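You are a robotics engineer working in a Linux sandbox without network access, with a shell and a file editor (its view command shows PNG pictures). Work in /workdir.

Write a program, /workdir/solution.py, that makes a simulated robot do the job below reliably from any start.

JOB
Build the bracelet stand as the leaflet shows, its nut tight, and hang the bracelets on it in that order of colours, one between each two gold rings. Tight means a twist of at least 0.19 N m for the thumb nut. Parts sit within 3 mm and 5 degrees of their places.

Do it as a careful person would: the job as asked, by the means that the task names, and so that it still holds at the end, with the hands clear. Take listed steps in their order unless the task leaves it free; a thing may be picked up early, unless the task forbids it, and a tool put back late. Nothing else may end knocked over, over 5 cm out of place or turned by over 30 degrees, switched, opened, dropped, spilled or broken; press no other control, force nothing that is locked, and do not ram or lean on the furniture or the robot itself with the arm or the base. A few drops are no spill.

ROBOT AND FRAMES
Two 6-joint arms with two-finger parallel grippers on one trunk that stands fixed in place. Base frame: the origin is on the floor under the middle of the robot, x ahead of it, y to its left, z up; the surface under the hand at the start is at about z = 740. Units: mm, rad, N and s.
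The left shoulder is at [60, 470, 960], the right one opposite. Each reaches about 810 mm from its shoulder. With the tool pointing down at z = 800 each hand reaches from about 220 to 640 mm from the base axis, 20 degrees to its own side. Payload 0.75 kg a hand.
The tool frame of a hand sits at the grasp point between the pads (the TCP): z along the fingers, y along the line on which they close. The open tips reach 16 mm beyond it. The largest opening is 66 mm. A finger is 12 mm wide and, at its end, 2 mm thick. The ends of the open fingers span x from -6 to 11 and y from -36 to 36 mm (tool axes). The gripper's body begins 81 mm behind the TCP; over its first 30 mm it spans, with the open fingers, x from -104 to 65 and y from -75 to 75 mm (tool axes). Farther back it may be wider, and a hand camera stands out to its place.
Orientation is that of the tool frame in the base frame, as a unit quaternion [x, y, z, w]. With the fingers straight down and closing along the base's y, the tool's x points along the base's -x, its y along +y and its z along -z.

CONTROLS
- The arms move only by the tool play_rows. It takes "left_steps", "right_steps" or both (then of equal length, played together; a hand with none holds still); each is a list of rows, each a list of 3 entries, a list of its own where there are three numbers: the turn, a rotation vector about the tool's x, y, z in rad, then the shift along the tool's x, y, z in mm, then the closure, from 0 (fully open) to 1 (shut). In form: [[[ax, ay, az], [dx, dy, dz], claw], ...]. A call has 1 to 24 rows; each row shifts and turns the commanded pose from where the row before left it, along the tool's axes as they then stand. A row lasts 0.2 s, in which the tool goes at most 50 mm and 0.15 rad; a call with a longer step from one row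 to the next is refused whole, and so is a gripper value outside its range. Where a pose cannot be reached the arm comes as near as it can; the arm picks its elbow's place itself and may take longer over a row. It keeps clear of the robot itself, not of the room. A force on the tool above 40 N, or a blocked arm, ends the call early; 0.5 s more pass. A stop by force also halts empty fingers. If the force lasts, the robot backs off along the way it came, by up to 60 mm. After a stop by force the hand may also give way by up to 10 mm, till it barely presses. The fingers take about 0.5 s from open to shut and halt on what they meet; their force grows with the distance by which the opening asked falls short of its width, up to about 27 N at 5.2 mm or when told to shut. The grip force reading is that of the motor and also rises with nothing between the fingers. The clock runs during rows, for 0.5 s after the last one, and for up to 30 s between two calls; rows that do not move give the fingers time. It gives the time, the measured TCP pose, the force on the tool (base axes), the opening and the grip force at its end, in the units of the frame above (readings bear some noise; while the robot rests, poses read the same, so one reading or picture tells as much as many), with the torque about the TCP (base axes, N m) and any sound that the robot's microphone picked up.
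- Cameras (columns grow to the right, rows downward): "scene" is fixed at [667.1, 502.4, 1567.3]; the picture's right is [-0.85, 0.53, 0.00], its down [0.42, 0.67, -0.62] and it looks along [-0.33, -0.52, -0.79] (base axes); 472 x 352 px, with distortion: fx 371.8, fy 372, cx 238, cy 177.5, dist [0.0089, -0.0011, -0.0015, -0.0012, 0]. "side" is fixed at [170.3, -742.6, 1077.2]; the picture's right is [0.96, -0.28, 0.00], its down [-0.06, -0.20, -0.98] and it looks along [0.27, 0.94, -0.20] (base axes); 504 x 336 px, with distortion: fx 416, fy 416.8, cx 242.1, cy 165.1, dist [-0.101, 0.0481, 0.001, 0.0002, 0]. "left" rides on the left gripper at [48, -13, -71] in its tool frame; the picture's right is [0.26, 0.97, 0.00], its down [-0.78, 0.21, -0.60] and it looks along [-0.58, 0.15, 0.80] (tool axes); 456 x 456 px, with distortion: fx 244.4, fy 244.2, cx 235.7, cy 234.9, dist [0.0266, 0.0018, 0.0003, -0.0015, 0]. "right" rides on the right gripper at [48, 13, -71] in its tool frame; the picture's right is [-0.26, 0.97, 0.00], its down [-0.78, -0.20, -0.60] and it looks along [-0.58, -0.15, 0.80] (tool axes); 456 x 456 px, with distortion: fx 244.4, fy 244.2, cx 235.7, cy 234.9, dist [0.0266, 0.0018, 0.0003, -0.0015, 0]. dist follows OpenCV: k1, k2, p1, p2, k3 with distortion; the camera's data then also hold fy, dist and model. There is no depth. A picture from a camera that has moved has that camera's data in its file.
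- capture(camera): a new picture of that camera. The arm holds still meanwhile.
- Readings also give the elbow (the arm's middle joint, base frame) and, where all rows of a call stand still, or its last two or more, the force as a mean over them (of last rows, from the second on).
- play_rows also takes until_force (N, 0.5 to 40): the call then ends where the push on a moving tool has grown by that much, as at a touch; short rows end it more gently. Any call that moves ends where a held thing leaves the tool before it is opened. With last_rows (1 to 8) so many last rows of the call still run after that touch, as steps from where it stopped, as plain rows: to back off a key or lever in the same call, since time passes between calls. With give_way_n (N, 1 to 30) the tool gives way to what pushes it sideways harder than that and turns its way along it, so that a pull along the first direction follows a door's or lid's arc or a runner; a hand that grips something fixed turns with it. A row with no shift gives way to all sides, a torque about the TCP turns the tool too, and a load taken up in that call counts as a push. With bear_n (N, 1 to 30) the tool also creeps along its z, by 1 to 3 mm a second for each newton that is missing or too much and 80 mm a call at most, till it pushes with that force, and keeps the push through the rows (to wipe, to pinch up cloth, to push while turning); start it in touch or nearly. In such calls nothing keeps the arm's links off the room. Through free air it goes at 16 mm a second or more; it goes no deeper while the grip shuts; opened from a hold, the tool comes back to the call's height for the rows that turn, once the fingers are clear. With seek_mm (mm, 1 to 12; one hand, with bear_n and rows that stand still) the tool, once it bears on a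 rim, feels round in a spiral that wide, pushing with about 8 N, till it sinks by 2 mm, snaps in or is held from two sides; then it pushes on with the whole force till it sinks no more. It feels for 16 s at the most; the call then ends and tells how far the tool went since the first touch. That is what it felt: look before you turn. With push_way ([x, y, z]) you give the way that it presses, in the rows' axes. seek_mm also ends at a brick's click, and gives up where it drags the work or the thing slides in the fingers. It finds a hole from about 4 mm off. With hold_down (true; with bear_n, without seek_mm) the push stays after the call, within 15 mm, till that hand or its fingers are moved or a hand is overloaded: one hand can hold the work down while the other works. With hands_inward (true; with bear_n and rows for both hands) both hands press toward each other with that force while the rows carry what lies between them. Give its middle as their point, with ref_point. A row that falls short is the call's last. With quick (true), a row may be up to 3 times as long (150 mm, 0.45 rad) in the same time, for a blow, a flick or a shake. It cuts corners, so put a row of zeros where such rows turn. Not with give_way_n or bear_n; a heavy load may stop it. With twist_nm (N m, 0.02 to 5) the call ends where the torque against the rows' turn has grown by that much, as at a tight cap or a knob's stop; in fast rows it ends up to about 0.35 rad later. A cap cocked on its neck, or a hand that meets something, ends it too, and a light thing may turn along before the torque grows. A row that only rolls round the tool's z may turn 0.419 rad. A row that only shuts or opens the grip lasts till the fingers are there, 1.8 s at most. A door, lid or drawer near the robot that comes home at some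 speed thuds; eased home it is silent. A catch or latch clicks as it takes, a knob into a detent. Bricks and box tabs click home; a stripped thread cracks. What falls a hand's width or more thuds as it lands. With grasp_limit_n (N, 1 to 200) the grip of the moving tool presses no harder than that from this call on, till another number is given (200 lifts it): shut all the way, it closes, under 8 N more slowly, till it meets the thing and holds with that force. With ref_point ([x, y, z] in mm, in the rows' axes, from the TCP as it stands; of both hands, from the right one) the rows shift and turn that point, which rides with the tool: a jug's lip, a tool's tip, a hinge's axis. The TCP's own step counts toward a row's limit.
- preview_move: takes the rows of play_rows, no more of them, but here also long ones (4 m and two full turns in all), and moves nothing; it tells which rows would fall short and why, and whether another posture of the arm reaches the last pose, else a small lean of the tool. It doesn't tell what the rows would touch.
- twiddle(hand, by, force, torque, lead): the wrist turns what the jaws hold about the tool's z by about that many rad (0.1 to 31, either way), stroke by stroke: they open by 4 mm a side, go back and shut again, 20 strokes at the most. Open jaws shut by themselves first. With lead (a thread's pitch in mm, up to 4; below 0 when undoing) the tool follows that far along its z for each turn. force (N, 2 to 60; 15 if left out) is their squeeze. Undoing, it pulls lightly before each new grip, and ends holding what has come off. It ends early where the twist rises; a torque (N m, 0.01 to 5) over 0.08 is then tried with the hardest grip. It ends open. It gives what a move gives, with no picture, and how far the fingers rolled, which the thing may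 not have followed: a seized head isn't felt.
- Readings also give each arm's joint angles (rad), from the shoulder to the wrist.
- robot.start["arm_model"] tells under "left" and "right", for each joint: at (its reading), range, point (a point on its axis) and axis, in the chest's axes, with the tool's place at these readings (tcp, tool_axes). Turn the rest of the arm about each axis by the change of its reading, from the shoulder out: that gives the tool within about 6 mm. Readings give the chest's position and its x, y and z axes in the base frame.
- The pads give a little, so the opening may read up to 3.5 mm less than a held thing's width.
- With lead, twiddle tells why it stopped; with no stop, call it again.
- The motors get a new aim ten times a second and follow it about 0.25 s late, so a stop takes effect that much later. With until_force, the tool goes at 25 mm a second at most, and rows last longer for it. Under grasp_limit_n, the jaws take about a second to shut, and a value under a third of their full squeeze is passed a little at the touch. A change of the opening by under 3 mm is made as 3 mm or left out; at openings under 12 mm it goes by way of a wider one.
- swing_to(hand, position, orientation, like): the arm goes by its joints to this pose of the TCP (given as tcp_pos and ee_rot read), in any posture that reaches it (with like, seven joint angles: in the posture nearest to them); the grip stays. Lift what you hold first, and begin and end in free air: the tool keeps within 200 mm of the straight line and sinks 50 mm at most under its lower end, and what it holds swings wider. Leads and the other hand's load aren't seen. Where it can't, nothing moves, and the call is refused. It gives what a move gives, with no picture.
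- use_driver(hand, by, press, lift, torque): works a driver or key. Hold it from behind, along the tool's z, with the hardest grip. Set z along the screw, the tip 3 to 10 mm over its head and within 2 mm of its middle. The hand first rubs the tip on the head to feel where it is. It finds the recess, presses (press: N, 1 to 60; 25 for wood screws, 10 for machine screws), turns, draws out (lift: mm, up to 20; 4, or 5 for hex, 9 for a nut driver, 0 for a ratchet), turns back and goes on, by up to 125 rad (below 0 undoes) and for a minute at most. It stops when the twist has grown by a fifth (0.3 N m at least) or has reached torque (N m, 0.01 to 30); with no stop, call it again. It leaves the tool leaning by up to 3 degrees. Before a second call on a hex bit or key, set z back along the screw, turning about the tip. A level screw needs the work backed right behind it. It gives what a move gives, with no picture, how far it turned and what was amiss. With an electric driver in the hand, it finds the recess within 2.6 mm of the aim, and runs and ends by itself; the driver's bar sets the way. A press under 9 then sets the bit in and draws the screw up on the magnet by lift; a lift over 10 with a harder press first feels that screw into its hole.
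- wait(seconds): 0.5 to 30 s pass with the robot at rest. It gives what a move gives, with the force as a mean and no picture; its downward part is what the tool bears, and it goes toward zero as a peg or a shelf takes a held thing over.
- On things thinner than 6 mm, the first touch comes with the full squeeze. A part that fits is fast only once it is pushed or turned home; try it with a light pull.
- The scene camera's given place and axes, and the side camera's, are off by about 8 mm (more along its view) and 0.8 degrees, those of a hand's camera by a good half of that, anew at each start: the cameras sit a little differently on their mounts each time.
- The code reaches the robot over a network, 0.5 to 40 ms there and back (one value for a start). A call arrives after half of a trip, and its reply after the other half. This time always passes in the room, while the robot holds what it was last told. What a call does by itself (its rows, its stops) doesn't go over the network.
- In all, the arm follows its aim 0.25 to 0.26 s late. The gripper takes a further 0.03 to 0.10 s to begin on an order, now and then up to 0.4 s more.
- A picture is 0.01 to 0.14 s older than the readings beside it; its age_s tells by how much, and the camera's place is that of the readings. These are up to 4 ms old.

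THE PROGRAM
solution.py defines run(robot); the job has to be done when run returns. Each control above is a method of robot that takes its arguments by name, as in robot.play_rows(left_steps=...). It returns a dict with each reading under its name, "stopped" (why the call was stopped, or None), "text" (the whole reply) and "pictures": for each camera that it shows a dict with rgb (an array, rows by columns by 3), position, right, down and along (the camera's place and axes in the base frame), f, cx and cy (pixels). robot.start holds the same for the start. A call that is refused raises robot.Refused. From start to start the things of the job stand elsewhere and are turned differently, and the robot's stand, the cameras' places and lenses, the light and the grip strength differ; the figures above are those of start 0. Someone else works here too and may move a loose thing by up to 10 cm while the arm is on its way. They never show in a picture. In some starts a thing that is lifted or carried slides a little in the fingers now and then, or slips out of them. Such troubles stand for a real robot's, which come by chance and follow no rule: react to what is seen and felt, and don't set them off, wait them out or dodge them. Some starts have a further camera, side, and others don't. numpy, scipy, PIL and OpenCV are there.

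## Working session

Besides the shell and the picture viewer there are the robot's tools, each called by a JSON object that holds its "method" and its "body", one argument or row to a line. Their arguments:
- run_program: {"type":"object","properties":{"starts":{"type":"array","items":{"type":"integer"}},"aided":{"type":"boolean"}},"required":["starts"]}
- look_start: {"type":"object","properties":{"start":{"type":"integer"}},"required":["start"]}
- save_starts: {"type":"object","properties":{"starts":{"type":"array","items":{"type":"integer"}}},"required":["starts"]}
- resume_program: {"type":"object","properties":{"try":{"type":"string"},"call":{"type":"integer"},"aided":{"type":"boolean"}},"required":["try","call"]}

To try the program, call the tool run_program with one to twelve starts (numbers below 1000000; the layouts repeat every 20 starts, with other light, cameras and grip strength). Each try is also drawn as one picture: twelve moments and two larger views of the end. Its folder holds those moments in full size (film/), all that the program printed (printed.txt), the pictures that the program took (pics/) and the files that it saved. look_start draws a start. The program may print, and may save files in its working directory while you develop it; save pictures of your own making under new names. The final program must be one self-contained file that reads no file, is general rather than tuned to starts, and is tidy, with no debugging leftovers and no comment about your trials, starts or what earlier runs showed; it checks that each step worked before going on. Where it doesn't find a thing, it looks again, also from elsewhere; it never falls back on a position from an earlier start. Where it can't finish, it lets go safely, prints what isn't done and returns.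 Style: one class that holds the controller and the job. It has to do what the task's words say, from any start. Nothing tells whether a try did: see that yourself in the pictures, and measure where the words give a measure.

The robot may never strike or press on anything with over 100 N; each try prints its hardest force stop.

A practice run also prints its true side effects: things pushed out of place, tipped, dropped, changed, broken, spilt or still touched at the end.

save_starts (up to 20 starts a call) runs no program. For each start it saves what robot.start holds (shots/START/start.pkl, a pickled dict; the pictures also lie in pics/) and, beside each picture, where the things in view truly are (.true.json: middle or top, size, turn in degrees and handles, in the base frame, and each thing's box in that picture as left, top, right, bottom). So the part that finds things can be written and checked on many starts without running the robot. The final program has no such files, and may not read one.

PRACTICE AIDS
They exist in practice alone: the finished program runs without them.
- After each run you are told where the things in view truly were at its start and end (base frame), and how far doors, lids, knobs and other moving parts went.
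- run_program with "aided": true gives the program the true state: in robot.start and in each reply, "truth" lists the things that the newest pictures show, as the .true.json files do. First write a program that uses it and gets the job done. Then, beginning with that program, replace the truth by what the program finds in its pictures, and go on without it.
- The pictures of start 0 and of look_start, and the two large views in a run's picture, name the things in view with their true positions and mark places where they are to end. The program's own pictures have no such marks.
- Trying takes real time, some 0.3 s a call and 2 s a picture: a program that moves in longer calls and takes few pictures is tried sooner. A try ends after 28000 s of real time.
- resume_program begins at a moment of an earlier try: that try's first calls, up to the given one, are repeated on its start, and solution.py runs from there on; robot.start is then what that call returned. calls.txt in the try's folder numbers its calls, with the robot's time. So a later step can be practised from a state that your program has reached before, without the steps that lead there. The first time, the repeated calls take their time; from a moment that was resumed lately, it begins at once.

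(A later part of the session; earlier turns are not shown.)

{"method": "run_program", "body": {
  "starts": [300,301,302,303,304,305,306,307,308,309,310,311]
}}

```text
start 300: the program ran to its end; ended at 1282 s after 720 calls; force stops 0; side effects: none; picture: runs/073_start300/film.png
truly, at the start (base frame, mm): square post middle [538.0, -175.0, 846.0], turned -90.0 degrees; square sleeve middle [461.0, 324.0, 760.0], turned 131.0 degrees; velvet bar middle [330.0, 35.0, 780.0], turned -90.0 degrees; bead bracelet middle [427.0, 230.0, 792.0], turned -171.0 degrees; bead bracelet middle [427.0, -210.0, 792.0], turned -171.0 degrees; bead bracelet middle [427.0, -110.0, 792.0], turned -171.0 degrees; bead bracelet middle [427.0, 280.0, 792.0], turned -171.0 degrees; bead bracelet middle [427.0, 180.0, 792.0], turned -171.0 degrees; bead bracelet middle [427.0, -160.0, 792.0], turned -171.0 degrees; thumb nut middle [535.0, 260.0, 760.0], turned 90.0 degrees; bracelet board middle [435.0, 35.0, 761.0], turned -90.0 degrees; marble foot middle [495.0, 35.0, 765.0], turned -90.0 degrees
truly, at the end (base frame, mm): square post middle [491.0, 33.0, 850.0], turned -94.0 degrees; square sleeve middle [491.0, 33.0, 786.0], turned 176.0 degrees; velvet bar middle [491.0, 33.0, 913.0], turned -94.0 degrees; bead bracelet middle [498.0, 136.0, 905.0], turned -4.0 degrees; bead bracelet middle [495.0, 104.0, 905.0], turned 176.0 degrees; bead bracelet middle [494.0, 72.0, 905.0], turned 177.0 degrees; bead bracelet middle [489.0, -5.0, 905.0], turned 175.0 degrees; bead bracelet middle [486.0, -38.0, 905.0], turned 175.0 degrees; bead bracelet middle [484.0, -70.0, 905.0], turned -5.0 degrees; thumb nut middle [491.0, 33.0, 941.0], turned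 117.0 degrees

start 301: the program ran to its end; ended at 1722 s after 914 calls; force stops 0; side effects: none; picture: runs/073_start301/film.png
truly, at the start (base frame, mm): square post middle [638.0, -175.0, 846.0], turned -90.0 degrees; square sleeve middle [370.0, 42.0, 748.0], turned 132.0 degrees; velvet bar middle [430.0, 35.0, 780.0], turned -90.0 degrees; bead bracelet middle [527.0, 230.0, 792.0], turned -178.0 degrees; bead bracelet middle [527.0, -210.0, 792.0], turned -178.0 degrees; bead bracelet middle [527.0, -110.0, 792.0], turned -178.0 degrees; bead bracelet middle [527.0, 280.0, 792.0], turned -178.0 degrees; bead bracelet middle [527.0, 180.0, 792.0], turned -178.0 degrees; bead bracelet middle [527.0, -160.0, 792.0], turned -178.0 degrees; thumb nut middle [631.0, 245.0, 760.0], turned -30.0 degrees; bracelet board middle [535.0, 35.0, 761.0], turned -90.0 degrees; marble foot middle [595.0, 35.0, 765.0], turned -90.0 degrees
truly, at the end (base frame, mm): square post middle [595.0, 35.0, 850.0], turned -90.0 degrees; square sleeve middle [595.0, 35.0, 786.0], turned 179.0 degrees; velvet bar middle [595.0, 35.0, 913.0], turned -91.0 degrees; bead bracelet middle [596.0, 140.0, 905.0], turned 1.0 degrees; bead bracelet middle [596.0, 107.0, 905.0], turned -180.0 degrees; bead bracelet middle [595.0, 74.0, 905.0], turned 180.0 degrees; bead bracelet middle [596.0, -4.0, 905.0], turned 178.0 degrees; bead bracelet middle [594.0, -36.0, 905.0], turned 179.0 degrees; bead bracelet middle [593.0, -68.0, 905.0], turned 0.0 degrees; thumb nut middle [595.0, 35.0, 941.0], turned 52.0 degrees
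Mishap: the nut has slipped out of the fingers.
Mishap: the nut has slipped out of the fingers.

start 302: the program ran to its end; ended at 1285 s after 735 calls; force stops 0; side effects: none; picture: runs/073_start302/film.png
truly, at the start (base frame, mm): square post middle [538.0, -175.0, 846.0], turned -90.0 degrees; square sleeve middle [390.0, 336.0, 756.0], turned -38.0 degrees; velvet bar middle [330.0, 35.0, 780.0], turned -90.0 degrees; bead bracelet middle [427.0, 230.0, 792.0], turned -173.0 degrees; bead bracelet middle [427.0, -210.0, 792.0], turned -173.0 degrees; bead bracelet middle [427.0, -110.0, 792.0], turned -173.0 degrees; bead bracelet middle [427.0, 280.0, 792.0], turned -173.0 degrees; bead bracelet middle [427.0, 180.0, 792.0], turned -173.0 degrees; bead bracelet middle [427.0, -160.0, 792.0], turned -173.0 degrees; thumb nut middle [550.0, 249.0, 760.0], turned 124.0 degrees; bracelet board middle [435.0, 35.0, 761.0], turned -90.0 degrees; marble foot middle [495.0, 35.0, 765.0], turned -90.0 degrees; bracelet stand leaflet middle [721.0, -33.0, 873.0], turned -82.0 degrees
truly, at the end (base frame, mm): square post middle [495.0, 35.0, 850.0], turned -91.0 degrees; square sleeve middle [495.0, 35.0, 786.0], turned -1.0 degrees; velvet bar middle [495.0, 35.0, 913.0], turned -90.0 degrees; bead bracelet middle [494.0, 139.0, 905.0], turned 0.0 degrees; bead bracelet middle [494.0, 107.0, 905.0], turned -178.0 degrees; bead bracelet middle [495.0, 74.0, 905.0], turned -179.0 degrees; bead bracelet middle [495.0, -4.0, 905.0], turned 179.0 degrees; bead bracelet middle [494.0, -36.0, 905.0], turned 179.0 degrees; bead bracelet middle [495.0, -69.0, 905.0], turned -2.0 degrees; thumb nut middle [495.0, 35.0, 941.0], turned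 166.0 degrees

start 303: the program ran to its end; ended at 1349 s after 795 calls; force stops 0; side effects: none; picture: runs/073_start303/film.png
truly, at the start (base frame, mm): square post middle [538.0, -175.0, 846.0], turned -90.0 degrees; square sleeve middle [521.0, 312.0, 760.0], turned 178.0 degrees; velvet bar middle [330.0, 35.0, 780.0], turned -90.0 degrees; bead bracelet middle [427.0, 230.0, 792.0], turned -172.0 degrees; bead bracelet middle [427.0, -210.0, 792.0], turned -172.0 degrees; bead bracelet middle [427.0, -110.0, 792.0], turned -172.0 degrees; bead bracelet middle [427.0, 280.0, 792.0], turned -172.0 degrees; bead bracelet middle [427.0, 180.0, 792.0], turned -172.0 degrees; bead bracelet middle [427.0, -160.0, 792.0], turned -172.0 degrees; thumb nut middle [535.0, 260.0, 760.0], turned 90.0 degrees; bracelet board middle [435.0, 35.0, 761.0], turned -90.0 degrees; marble foot middle [495.0, 35.0, 765.0], turned -90.0 degrees
truly, at the end (base frame, mm): square post middle [495.0, 35.0, 850.0], turned -91.0 degrees; square sleeve middle [495.0, 36.0, 786.0], turned 178.0 degrees; velvet bar middle [495.0, 35.0, 913.0], turned -91.0 degrees; bead bracelet middle [497.0, 139.0, 905.0], turned 0.0 degrees; bead bracelet middle [496.0, 108.0, 905.0], turned -179.0 degrees; bead bracelet middle [496.0, 74.0, 905.0], turned 180.0 degrees; bead bracelet middle [495.0, -5.0, 905.0], turned 178.0 degrees; bead bracelet middle [494.0, -36.0, 905.0], turned 179.0 degrees; bead bracelet middle [494.0, -69.0, 905.0], turned -3.0 degrees; thumb nut middle [495.0, 35.0, 941.0], turned 119.0 degrees

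start 304: the program ran to its end; ended at 1273 s after 725 calls; force stops 0; side effects: none; picture: runs/073_start304/film.png
truly, at the start (base frame, mm): square post middle [538.0, -175.0, 846.0], turned -90.0 degrees; square sleeve middle [600.0, 329.0, 748.0], turned -50.0 degrees; velvet bar middle [330.0, 35.0, 780.0], turned -90.0 degrees; bead bracelet middle [427.0, 230.0, 792.0], turned -178.0 degrees; bead bracelet middle [427.0, -210.0, 792.0], turned -178.0 degrees; bead bracelet middle [427.0, -110.0, 792.0], turned -178.0 degrees; bead bracelet middle [427.0, 280.0, 792.0], turned -178.0 degrees; bead bracelet middle [427.0, 180.0, 792.0], turned -178.0 degrees; bead bracelet middle [427.0, -160.0, 792.0], turned -178.0 degrees; thumb nut middle [527.0, 241.0, 760.0], turned -166.0 degrees; bracelet board middle [435.0, 35.0, 761.0], turned -90.0 degrees; marble foot middle [495.0, 35.0, 765.0], turned -90.0 degrees
truly, at the end (base frame, mm): square post middle [495.0, 35.0, 850.0], turned -91.0 degrees; square sleeve middle [495.0, 35.0, 786.0], turned -1.0 degrees; velvet bar middle [495.0, 35.0, 913.0], turned -91.0 degrees; bead bracelet middle [498.0, 139.0, 904.0], turned 0.0 degrees; bead bracelet middle [496.0, 107.0, 905.0], turned 180.0 degrees; bead bracelet middle [496.0, 75.0, 905.0], turned 180.0 degrees; bead bracelet middle [495.0, -3.0, 905.0], turned 178.0 degrees; bead bracelet middle [494.0, -35.0, 905.0], turned 179.0 degrees; bead bracelet middle [494.0, -67.0, 905.0], turned -2.0 degrees; thumb nut middle [495.0, 35.0, 941.0], turned -108.0 degrees; oil vial middle [445.0, -645.0, 774.0], turned -90.0 degrees

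start 305: the program ran to its end; ended at 1597 s after 947 calls; force stops 0; side effects: none; picture: runs/073_start305/film.png
truly, at the start (base frame, mm): square post middle [638.0, -175.0, 846.0], turned -90.0 degrees; square sleeve middle [564.0, 356.0, 748.0], turned 64.0 degrees; velvet bar middle [430.0, 35.0, 780.0], turned -90.0 degrees; bead bracelet middle [527.0, 230.0, 792.0], turned -178.0 degrees; bead bracelet middle [527.0, -210.0, 792.0], turned -178.0 degrees; bead bracelet middle [527.0, -110.0, 792.0], turned -178.0 degrees; bead bracelet middle [527.0, 280.0, 792.0], turned -178.0 degrees; bead bracelet middle [527.0, 180.0, 792.0], turned -178.0 degrees; bead bracelet middle [527.0, -160.0, 792.0], turned -178.0 degrees; thumb nut middle [635.0, 260.0, 760.0], turned 90.0 degrees; bracelet board middle [535.0, 35.0, 761.0], turned -90.0 degrees; marble foot middle [595.0, 35.0, 765.0], turned -90.0 degrees
truly, at the end (base frame, mm): square post middle [595.0, 35.0, 850.0], turned -90.0 degrees; square sleeve middle [595.0, 36.0, 786.0], turned 90.0 degrees; velvet bar middle [595.0, 35.0, 913.0], turned -90.0 degrees; bead bracelet middle [597.0, 139.0, 905.0], turned 0.0 degrees; bead bracelet middle [596.0, 106.0, 905.0], turned 180.0 degrees; bead bracelet middle [595.0, 75.0, 905.0], turned -179.0 degrees; bead bracelet middle [595.0, -3.0, 905.0], turned 179.0 degrees; bead bracelet middle [595.0, -36.0, 905.0], turned 179.0 degrees; bead bracelet middle [595.0, -68.0, 905.0], turned 0.0 degrees; thumb nut middle [595.0, 35.0, 941.0], turned 130.0 degrees

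start 306: the program ran to its end; ended at 1309 s after 725 calls; force stops 0; side effects: none; picture: runs/073_start306/film.png
truly, at the start (base frame, mm): square post middle [538.0, -125.0, 846.0], turned -90.0 degrees; square sleeve middle [586.0, -31.0, 755.0], turned -93.0 degrees; velvet bar middle [330.0, 85.0, 780.0], turned -90.0 degrees; bead bracelet middle [427.0, 280.0, 792.0], turned 179.0 degrees; bead bracelet middle [427.0, -160.0, 792.0], turned 179.0 degrees; bead bracelet middle [427.0, -60.0, 792.0], turned 179.0 degrees; bead bracelet middle [427.0, 330.0, 792.0], turned 179.0 degrees; bead bracelet middle [427.0, 230.0, 792.0], turned 179.0 degrees; bead bracelet middle [427.0, -110.0, 792.0], turned 179.0 degrees; thumb nut middle [535.0, 310.0, 760.0], turned 90.0 degrees; bracelet board middle [435.0, 85.0, 761.0], turned -90.0 degrees; marble foot middle [495.0, 85.0, 765.0], turned -90.0 degrees; bracelet stand leaflet middle [719.0, 97.0, 873.0], turned -90.0 degrees
truly, at the end (base frame, mm): square post middle [495.0, 85.0, 850.0], turned -90.0 degrees; square sleeve middle [495.0, 85.0, 786.0], turned -1.0 degrees; velvet bar middle [495.0, 85.0, 913.0], turned -90.0 degrees; bead bracelet middle [496.0, 189.0, 905.0], turned 0.0 degrees; bead bracelet middle [495.0, 155.0, 905.0], turned 179.0 degrees; bead bracelet middle [495.0, 125.0, 905.0], turned 0.0 degrees; bead bracelet middle [495.0, 46.0, 905.0], turned 0.0 degrees; bead bracelet middle [494.0, 15.0, 905.0], turned -1.0 degrees; bead bracelet middle [494.0, -19.0, 905.0], turned -2.0 degrees; thumb nut middle [495.0, 85.0, 941.0], turned 129.0 degrees; oil vial middle [445.0, -595.0, 774.0], turned -90.0 degrees; bracelet board middle [435.0, 85.0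, 761.0], turned -90.0 degrees; polish bottle middle [545.0, -560.0, 781.0], turned -90.0 degrees; marble foot middle [495.0, 85.0, 765.0], turned -90.0 degrees

start 307: the program ran to its end; ended at 1376 s after 850 calls; force stops 0; side effects: none; picture: runs/073_start307/film.png
truly, at the start (base frame, mm): square post middle [588.0, -125.0, 846.0], turned -90.0 degrees; square sleeve middle [634.0, 311.0, 756.0], turned -90.0 degrees; velvet bar middle [380.0, 85.0, 780.0], turned -90.0 degrees; bead bracelet middle [477.0, 280.0, 792.0], turned -173.0 degrees; bead bracelet middle [477.0, -160.0, 792.0], turned -173.0 degrees; bead bracelet middle [477.0, -60.0, 792.0], turned -173.0 degrees; bead bracelet middle [477.0, 330.0, 792.0], turned -173.0 degrees; bead bracelet middle [477.0, 230.0, 792.0], turned -173.0 degrees; bead bracelet middle [477.0, -110.0, 792.0], turned -173.0 degrees; thumb nut middle [578.0, 330.0, 760.0], turned 36.0 degrees; bracelet board middle [485.0, 85.0, 761.0], turned -90.0 degrees; marble foot middle [545.0, 85.0, 765.0], turned -90.0 degrees
truly, at the end (base frame, mm): square post middle [545.0, 85.0, 850.0], turned -91.0 degrees; square sleeve middle [545.0, 85.0, 786.0], turned 179.0 degrees; velvet bar middle [545.0, 85.0, 913.0], turned -90.0 degrees; bead bracelet middle [546.0, 188.0, 905.0], turned 0.0 degrees; bead bracelet middle [546.0, 156.0, 905.0], turned -180.0 degrees; bead bracelet middle [545.0, 124.0, 905.0], turned 1.0 degrees; bead bracelet middle [546.0, 47.0, 905.0], turned 179.0 degrees; bead bracelet middle [544.0, 14.0, 905.0], turned 179.0 degrees; bead bracelet middle [545.0, -19.0, 905.0], turned -2.0 degrees; thumb nut middle [545.0, 85.0, 941.0], turned 83.0 degrees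; oil vial middle [495.0, -595.0, 774.0], turned -90.0 degrees; bracelet board middle [485.0, 85.0, 761.0], turned -90.0 degrees

start 308: the program ran to its end; ended at 1272 s after 708 calls; force stops 0; side effects: none; picture: runs/073_start308/film.png
truly, at the start (base frame, mm): square post middle [538.0, -175.0, 846.0], turned -90.0 degrees; square sleeve middle [576.0, 344.0, 754.0], turned 151.0 degrees; velvet bar middle [330.0, 35.0, 780.0], turned -90.0 degrees; bead bracelet middle [427.0, 230.0, 792.0], turned -174.0 degrees; bead bracelet middle [427.0, -210.0, 792.0], turned -174.0 degrees; bead bracelet middle [427.0, -110.0, 792.0], turned -174.0 degrees; bead bracelet middle [427.0, 280.0, 792.0], turned -174.0 degrees; bead bracelet middle [427.0, 180.0, 792.0], turned -174.0 degrees; bead bracelet middle [427.0, -160.0, 792.0], turned -174.0 degrees; thumb nut middle [535.0, 260.0, 760.0], turned 90.0 degrees; bracelet board middle [435.0, 35.0, 761.0], turned -90.0 degrees; marble foot middle [495.0, 35.0, 765.0], turned -90.0 degrees; bracelet stand leaflet middle [731.0, 43.0, 873.0], turned -95.0 degrees
truly, at the end (base frame, mm): square post middle [495.0, 35.0, 850.0], turned -90.0 degrees; square sleeve middle [495.0, 35.0, 786.0], turned 89.0 degrees; velvet bar middle [495.0, 35.0, 913.0], turned -90.0 degrees; bead bracelet middle [494.0, 138.0, 905.0], turned 0.0 degrees; bead bracelet middle [495.0, 107.0, 905.0], turned -179.0 degrees; bead bracelet middle [496.0, 74.0, 905.0], turned -179.0 degrees; bead bracelet middle [496.0, -4.0, 905.0], turned 180.0 degrees; bead bracelet middle [496.0, -36.0, 905.0], turned -180.0 degrees; bead bracelet middle [495.0, -68.0, 905.0], turned -1.0 degrees; thumb nut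 middle [495.0, 35.0, 941.0], turned 136.0 degrees; oil vial middle [445.0, -645.0, 774.0], turned -90.0 degrees

start 309: the program ran to its end; ended at 1375 s after 787 calls; force stops 0; side effects: none; picture: runs/073_start309/film.png
truly, at the start (base frame, mm): square post middle [588.0, -175.0, 846.0], turned -90.0 degrees; square sleeve middle [463.0, 138.0, 760.0], turned 78.0 degrees; velvet bar middle [380.0, 35.0, 780.0], turned -90.0 degrees; bead bracelet middle [477.0, 230.0, 792.0], turned -175.0 degrees; bead bracelet middle [477.0, -210.0, 792.0], turned -175.0 degrees; bead bracelet middle [477.0, -110.0, 792.0], turned -175.0 degrees; bead bracelet middle [477.0, 280.0, 792.0], turned -175.0 degrees; bead bracelet middle [477.0, 180.0, 792.0], turned -175.0 degrees; bead bracelet middle [477.0, -160.0, 792.0], turned -175.0 degrees; thumb nut middle [572.0, 267.0, 760.0], turned -85.0 degrees; bracelet board middle [485.0, 35.0, 761.0], turned -90.0 degrees; marble foot middle [545.0, 35.0, 765.0], turned -90.0 degrees
truly, at the end (base frame, mm): square post middle [545.0, 35.0, 850.0], turned -91.0 degrees; square sleeve middle [545.0, 35.0, 786.0], turned 89.0 degrees; velvet bar middle [545.0, 35.0, 913.0], turned -91.0 degrees; bead bracelet middle [547.0, 139.0, 905.0], turned 0.0 degrees; bead bracelet middle [546.0, 107.0, 905.0], turned -180.0 degrees; bead bracelet middle [547.0, 75.0, 905.0], turned 180.0 degrees; bead bracelet middle [545.0, -3.0, 905.0], turned 179.0 degrees; bead bracelet middle [544.0, -36.0, 905.0], turned 178.0 degrees; bead bracelet middle [544.0, -68.0, 905.0], turned -2.0 degrees; thumb nut middle [545.0, 35.0, 941.0], turned -23.0 degrees

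start 310: the program ran to its end; ended at 1420 s after 802 calls; force stops 0; side effects: none; picture: runs/073_start310/film.png
truly, at the start (base frame, mm): square post middle [538.0, -175.0, 846.0], turned -90.0 degrees; square sleeve middle [523.0, -130.0, 760.0], turned -167.0 degrees; velvet bar middle [330.0, 35.0, 780.0], turned -90.0 degrees; bead bracelet middle [427.0, 230.0, 792.0], turned -90.0 degrees; bead bracelet middle [427.0, -210.0, 792.0], turned -91.0 degrees; bead bracelet middle [427.0, -110.0, 792.0], turned -91.0 degrees; bead bracelet middle [427.0, 280.0, 792.0], turned -90.0 degrees; bead bracelet middle [427.0, 180.0, 792.0], turned -90.0 degrees; bead bracelet middle [427.0, -160.0, 792.0], turned -91.0 degrees; thumb nut middle [543.0, 244.0, 760.0], turned 48.0 degrees; bracelet board middle [435.0, 35.0, 761.0], turned -90.0 degrees; marble foot middle [495.0, 35.0, 765.0], turned -90.0 degrees
truly, at the end (base frame, mm): square post middle [495.0, 35.0, 850.0], turned -90.0 degrees; square sleeve middle [495.0, 35.0, 786.0], turned 179.0 degrees; velvet bar middle [495.0, 35.0, 913.0], turned -90.0 degrees; bead bracelet middle [496.0, 138.0, 905.0], turned 1.0 degrees; bead bracelet middle [495.0, 107.0, 905.0], turned -179.0 degrees; bead bracelet middle [495.0, 75.0, 905.0], turned -180.0 degrees; bead bracelet middle [495.0, -4.0, 905.0], turned 179.0 degrees; bead bracelet middle [494.0, -37.0, 905.0], turned 179.0 degrees; bead bracelet middle [494.0, -69.0, 905.0], turned -1.0 degrees; thumb nut middle [495.0, 35.0, 941.0], turned 72.0 degrees

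start 311: the program ran to its end; ended at 1328 s after 733 calls; force stops 0; side effects: none; picture: runs/073_start311/film.png
truly, at the start (base frame, mm): square post middle [538.0, -175.0, 846.0], turned -90.0 degrees; square sleeve middle [427.0, 324.0, 760.0], turned -13.0 degrees; velvet bar middle [330.0, 35.0, 780.0], turned -90.0 degrees; bead bracelet middle [427.0, 230.0, 792.0], turned -171.0 degrees; bead bracelet middle [427.0, -210.0, 792.0], turned -171.0 degrees; bead bracelet middle [427.0, -110.0, 792.0], turned -171.0 degrees; bead bracelet middle [427.0, 280.0, 792.0], turned -171.0 degrees; bead bracelet middle [427.0, 180.0, 792.0], turned -171.0 degrees; bead bracelet middle [427.0, -160.0, 792.0], turned -171.0 degrees; thumb nut middle [546.0, 260.0, 760.0], turned -81.0 degrees; bracelet board middle [435.0, 35.0, 761.0], turned -90.0 degrees; marble foot middle [495.0, 35.0, 765.0], turned -90.0 degrees
truly, at the end (base frame, mm): square post middle [495.0, 35.0, 850.0], turned -91.0 degrees; square sleeve middle [495.0, 35.0, 786.0], turned 89.0 degrees; velvet bar middle [495.0, 35.0, 913.0], turned -91.0 degrees; bead bracelet middle [497.0, 139.0, 905.0], turned -1.0 degrees; bead bracelet middle [496.0, 106.0, 905.0], turned -180.0 degrees; bead bracelet middle [496.0, 74.0, 905.0], turned -180.0 degrees; bead bracelet middle [495.0, -4.0, 905.0], turned 178.0 degrees; bead bracelet middle [493.0, -36.0, 905.0], turned 178.0 degrees; bead bracelet middle [493.0, -69.0, 905.0], turned -3.0 degrees; thumb nut middle [495.0, 35.0, 941.0], turned -50.0 degrees; oil vial middle [445.0, -645.0, 774.0], turned -90.0 degrees
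```

View /workdir/runs/073_start300/film.png

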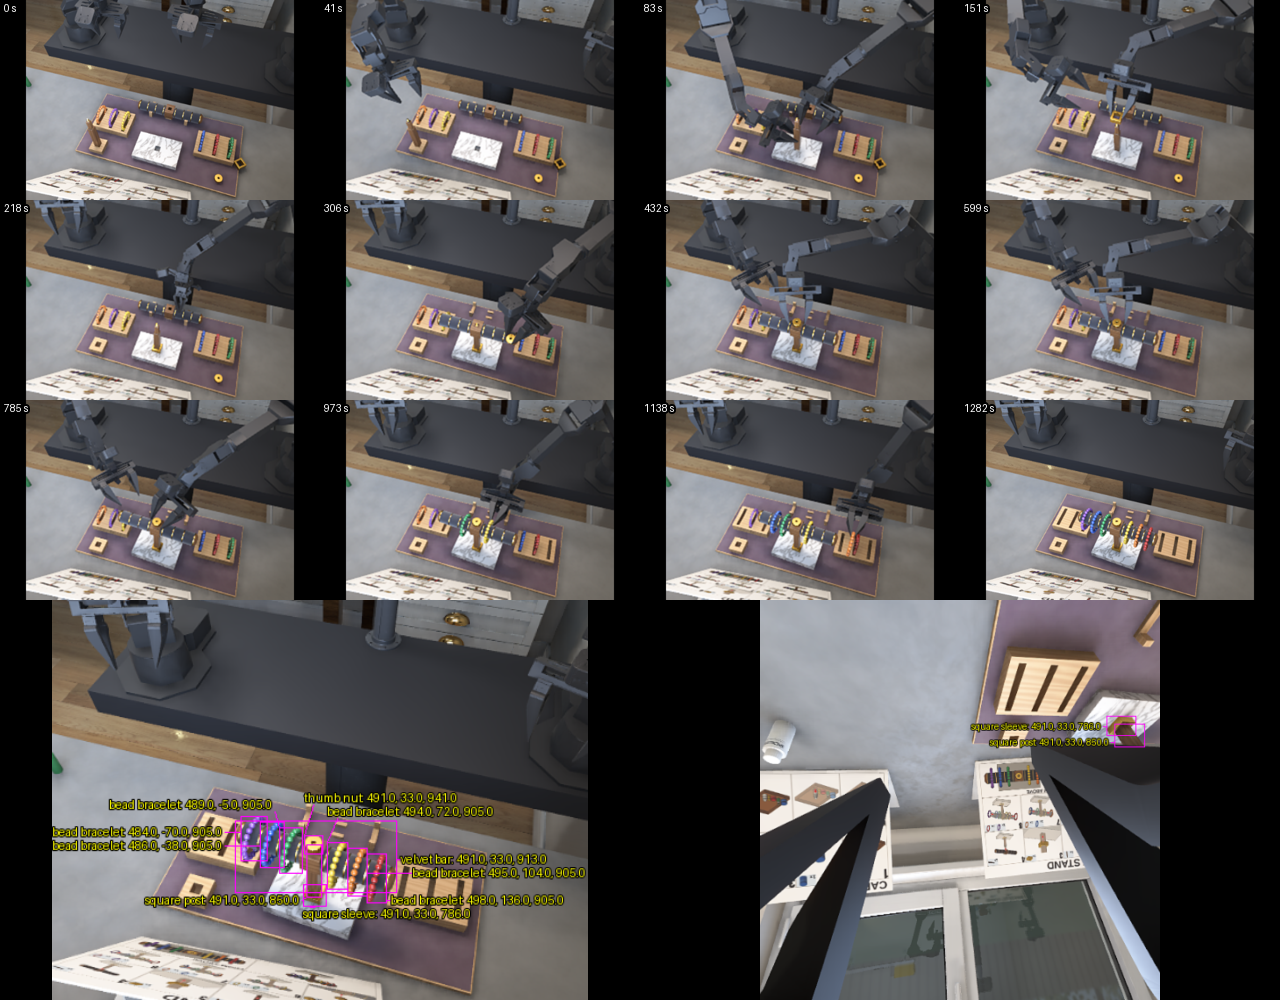

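```bash
cd /workdir && ls runs/073_start300/film; cat runs/073_start301/printed.txt; du -sh runs
```

```text
00_0s.png
01_41s.png
02_83s.png
03_151s.png
04_218s.png
05_306s.png
06_432s.png
07_599s.png
08_785s.png
09_973s.png
10_1138s.png
11_1282s.png
Mishap: the nut has slipped out of the fingers.
Mishap: the nut has slipped out of the fingers.
2.5G	runs
```

```bash
cd /workdir && for s in 302 303 304 305 306 307 308 309 310 311; do rm -rf runs/073_start$s/pics; done; du -sh runs; du -s runs/* | sort -n | tail -8; cat dev/mont.py; cat dev/pv.py
```

```text
1.6G	runs
27888	runs/064_start96
28436	runs/059_start101
28744	runs/065_start201
29180	runs/064_start56
29736	runs/059_start91
35632	runs/064_start101
90256	runs/073_start300
113100	runs/073_start301
import sys,glob
from PIL import Image, ImageDraw
def mont(fs,out,cols=4,size=456,rot=0):
    rows=(len(fs)+cols-1)//cols
    M=Image.new('RGB',(size*cols,size*rows))
    for i,f in enumerate(fs):
        im=Image.open(f).convert('RGB').rotate(rot); k=size/max(im.size); im=im.resize((int(im.size[0]*k),int(im.size[1]*k)),Image.LANCZOS)
        ImageDraw.Draw(im).text((3,3),f.split('/')[-1],fill=(255,255,0))
        M.paste(im,((i%cols)*size,(i//cols)*size))
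    M.save(out)
if __name__=='__main__':
    fs=[f for f in sorted(glob.glob(sys.argv[1])) if '000_' not in f]
    a,b=int(sys.argv[2]),int(sys.argv[3])
    mont(fs[a:b],'/workdir/v/a.png',int(sys.argv[4]) if len(sys.argv)>4 else 4,int(sys.argv[5]) if len(sys.argv)>5 else 456)
import sys,cv2,numpy as np,glob
run=glob.glob('/workdir/runs/%s_*'%sys.argv[1])[0] if '_' not in sys.argv[1] else '/workdir/runs/'+sys.argv[1]
cols=int(sys.argv[2]); size=int(sys.argv[3]); ims=[]
for n in sys.argv[4:]:
    im=cv2.imread('%s/o%03d.jpg'%(run,int(n))); im=cv2.resize(im,(size,size),interpolation=cv2.INTER_AREA)
    cv2.putText(im,n,(size-45,size-8),0,.6,(0,255,255),2); ims.append(im)
while len(ims)%cols: ims.append(ims[0]*0)
cv2.imwrite('/workdir/v/a.png',np.vstack([np.hstack(ims[i:i+cols]) for i in range(0,len(ims),cols)]))
```

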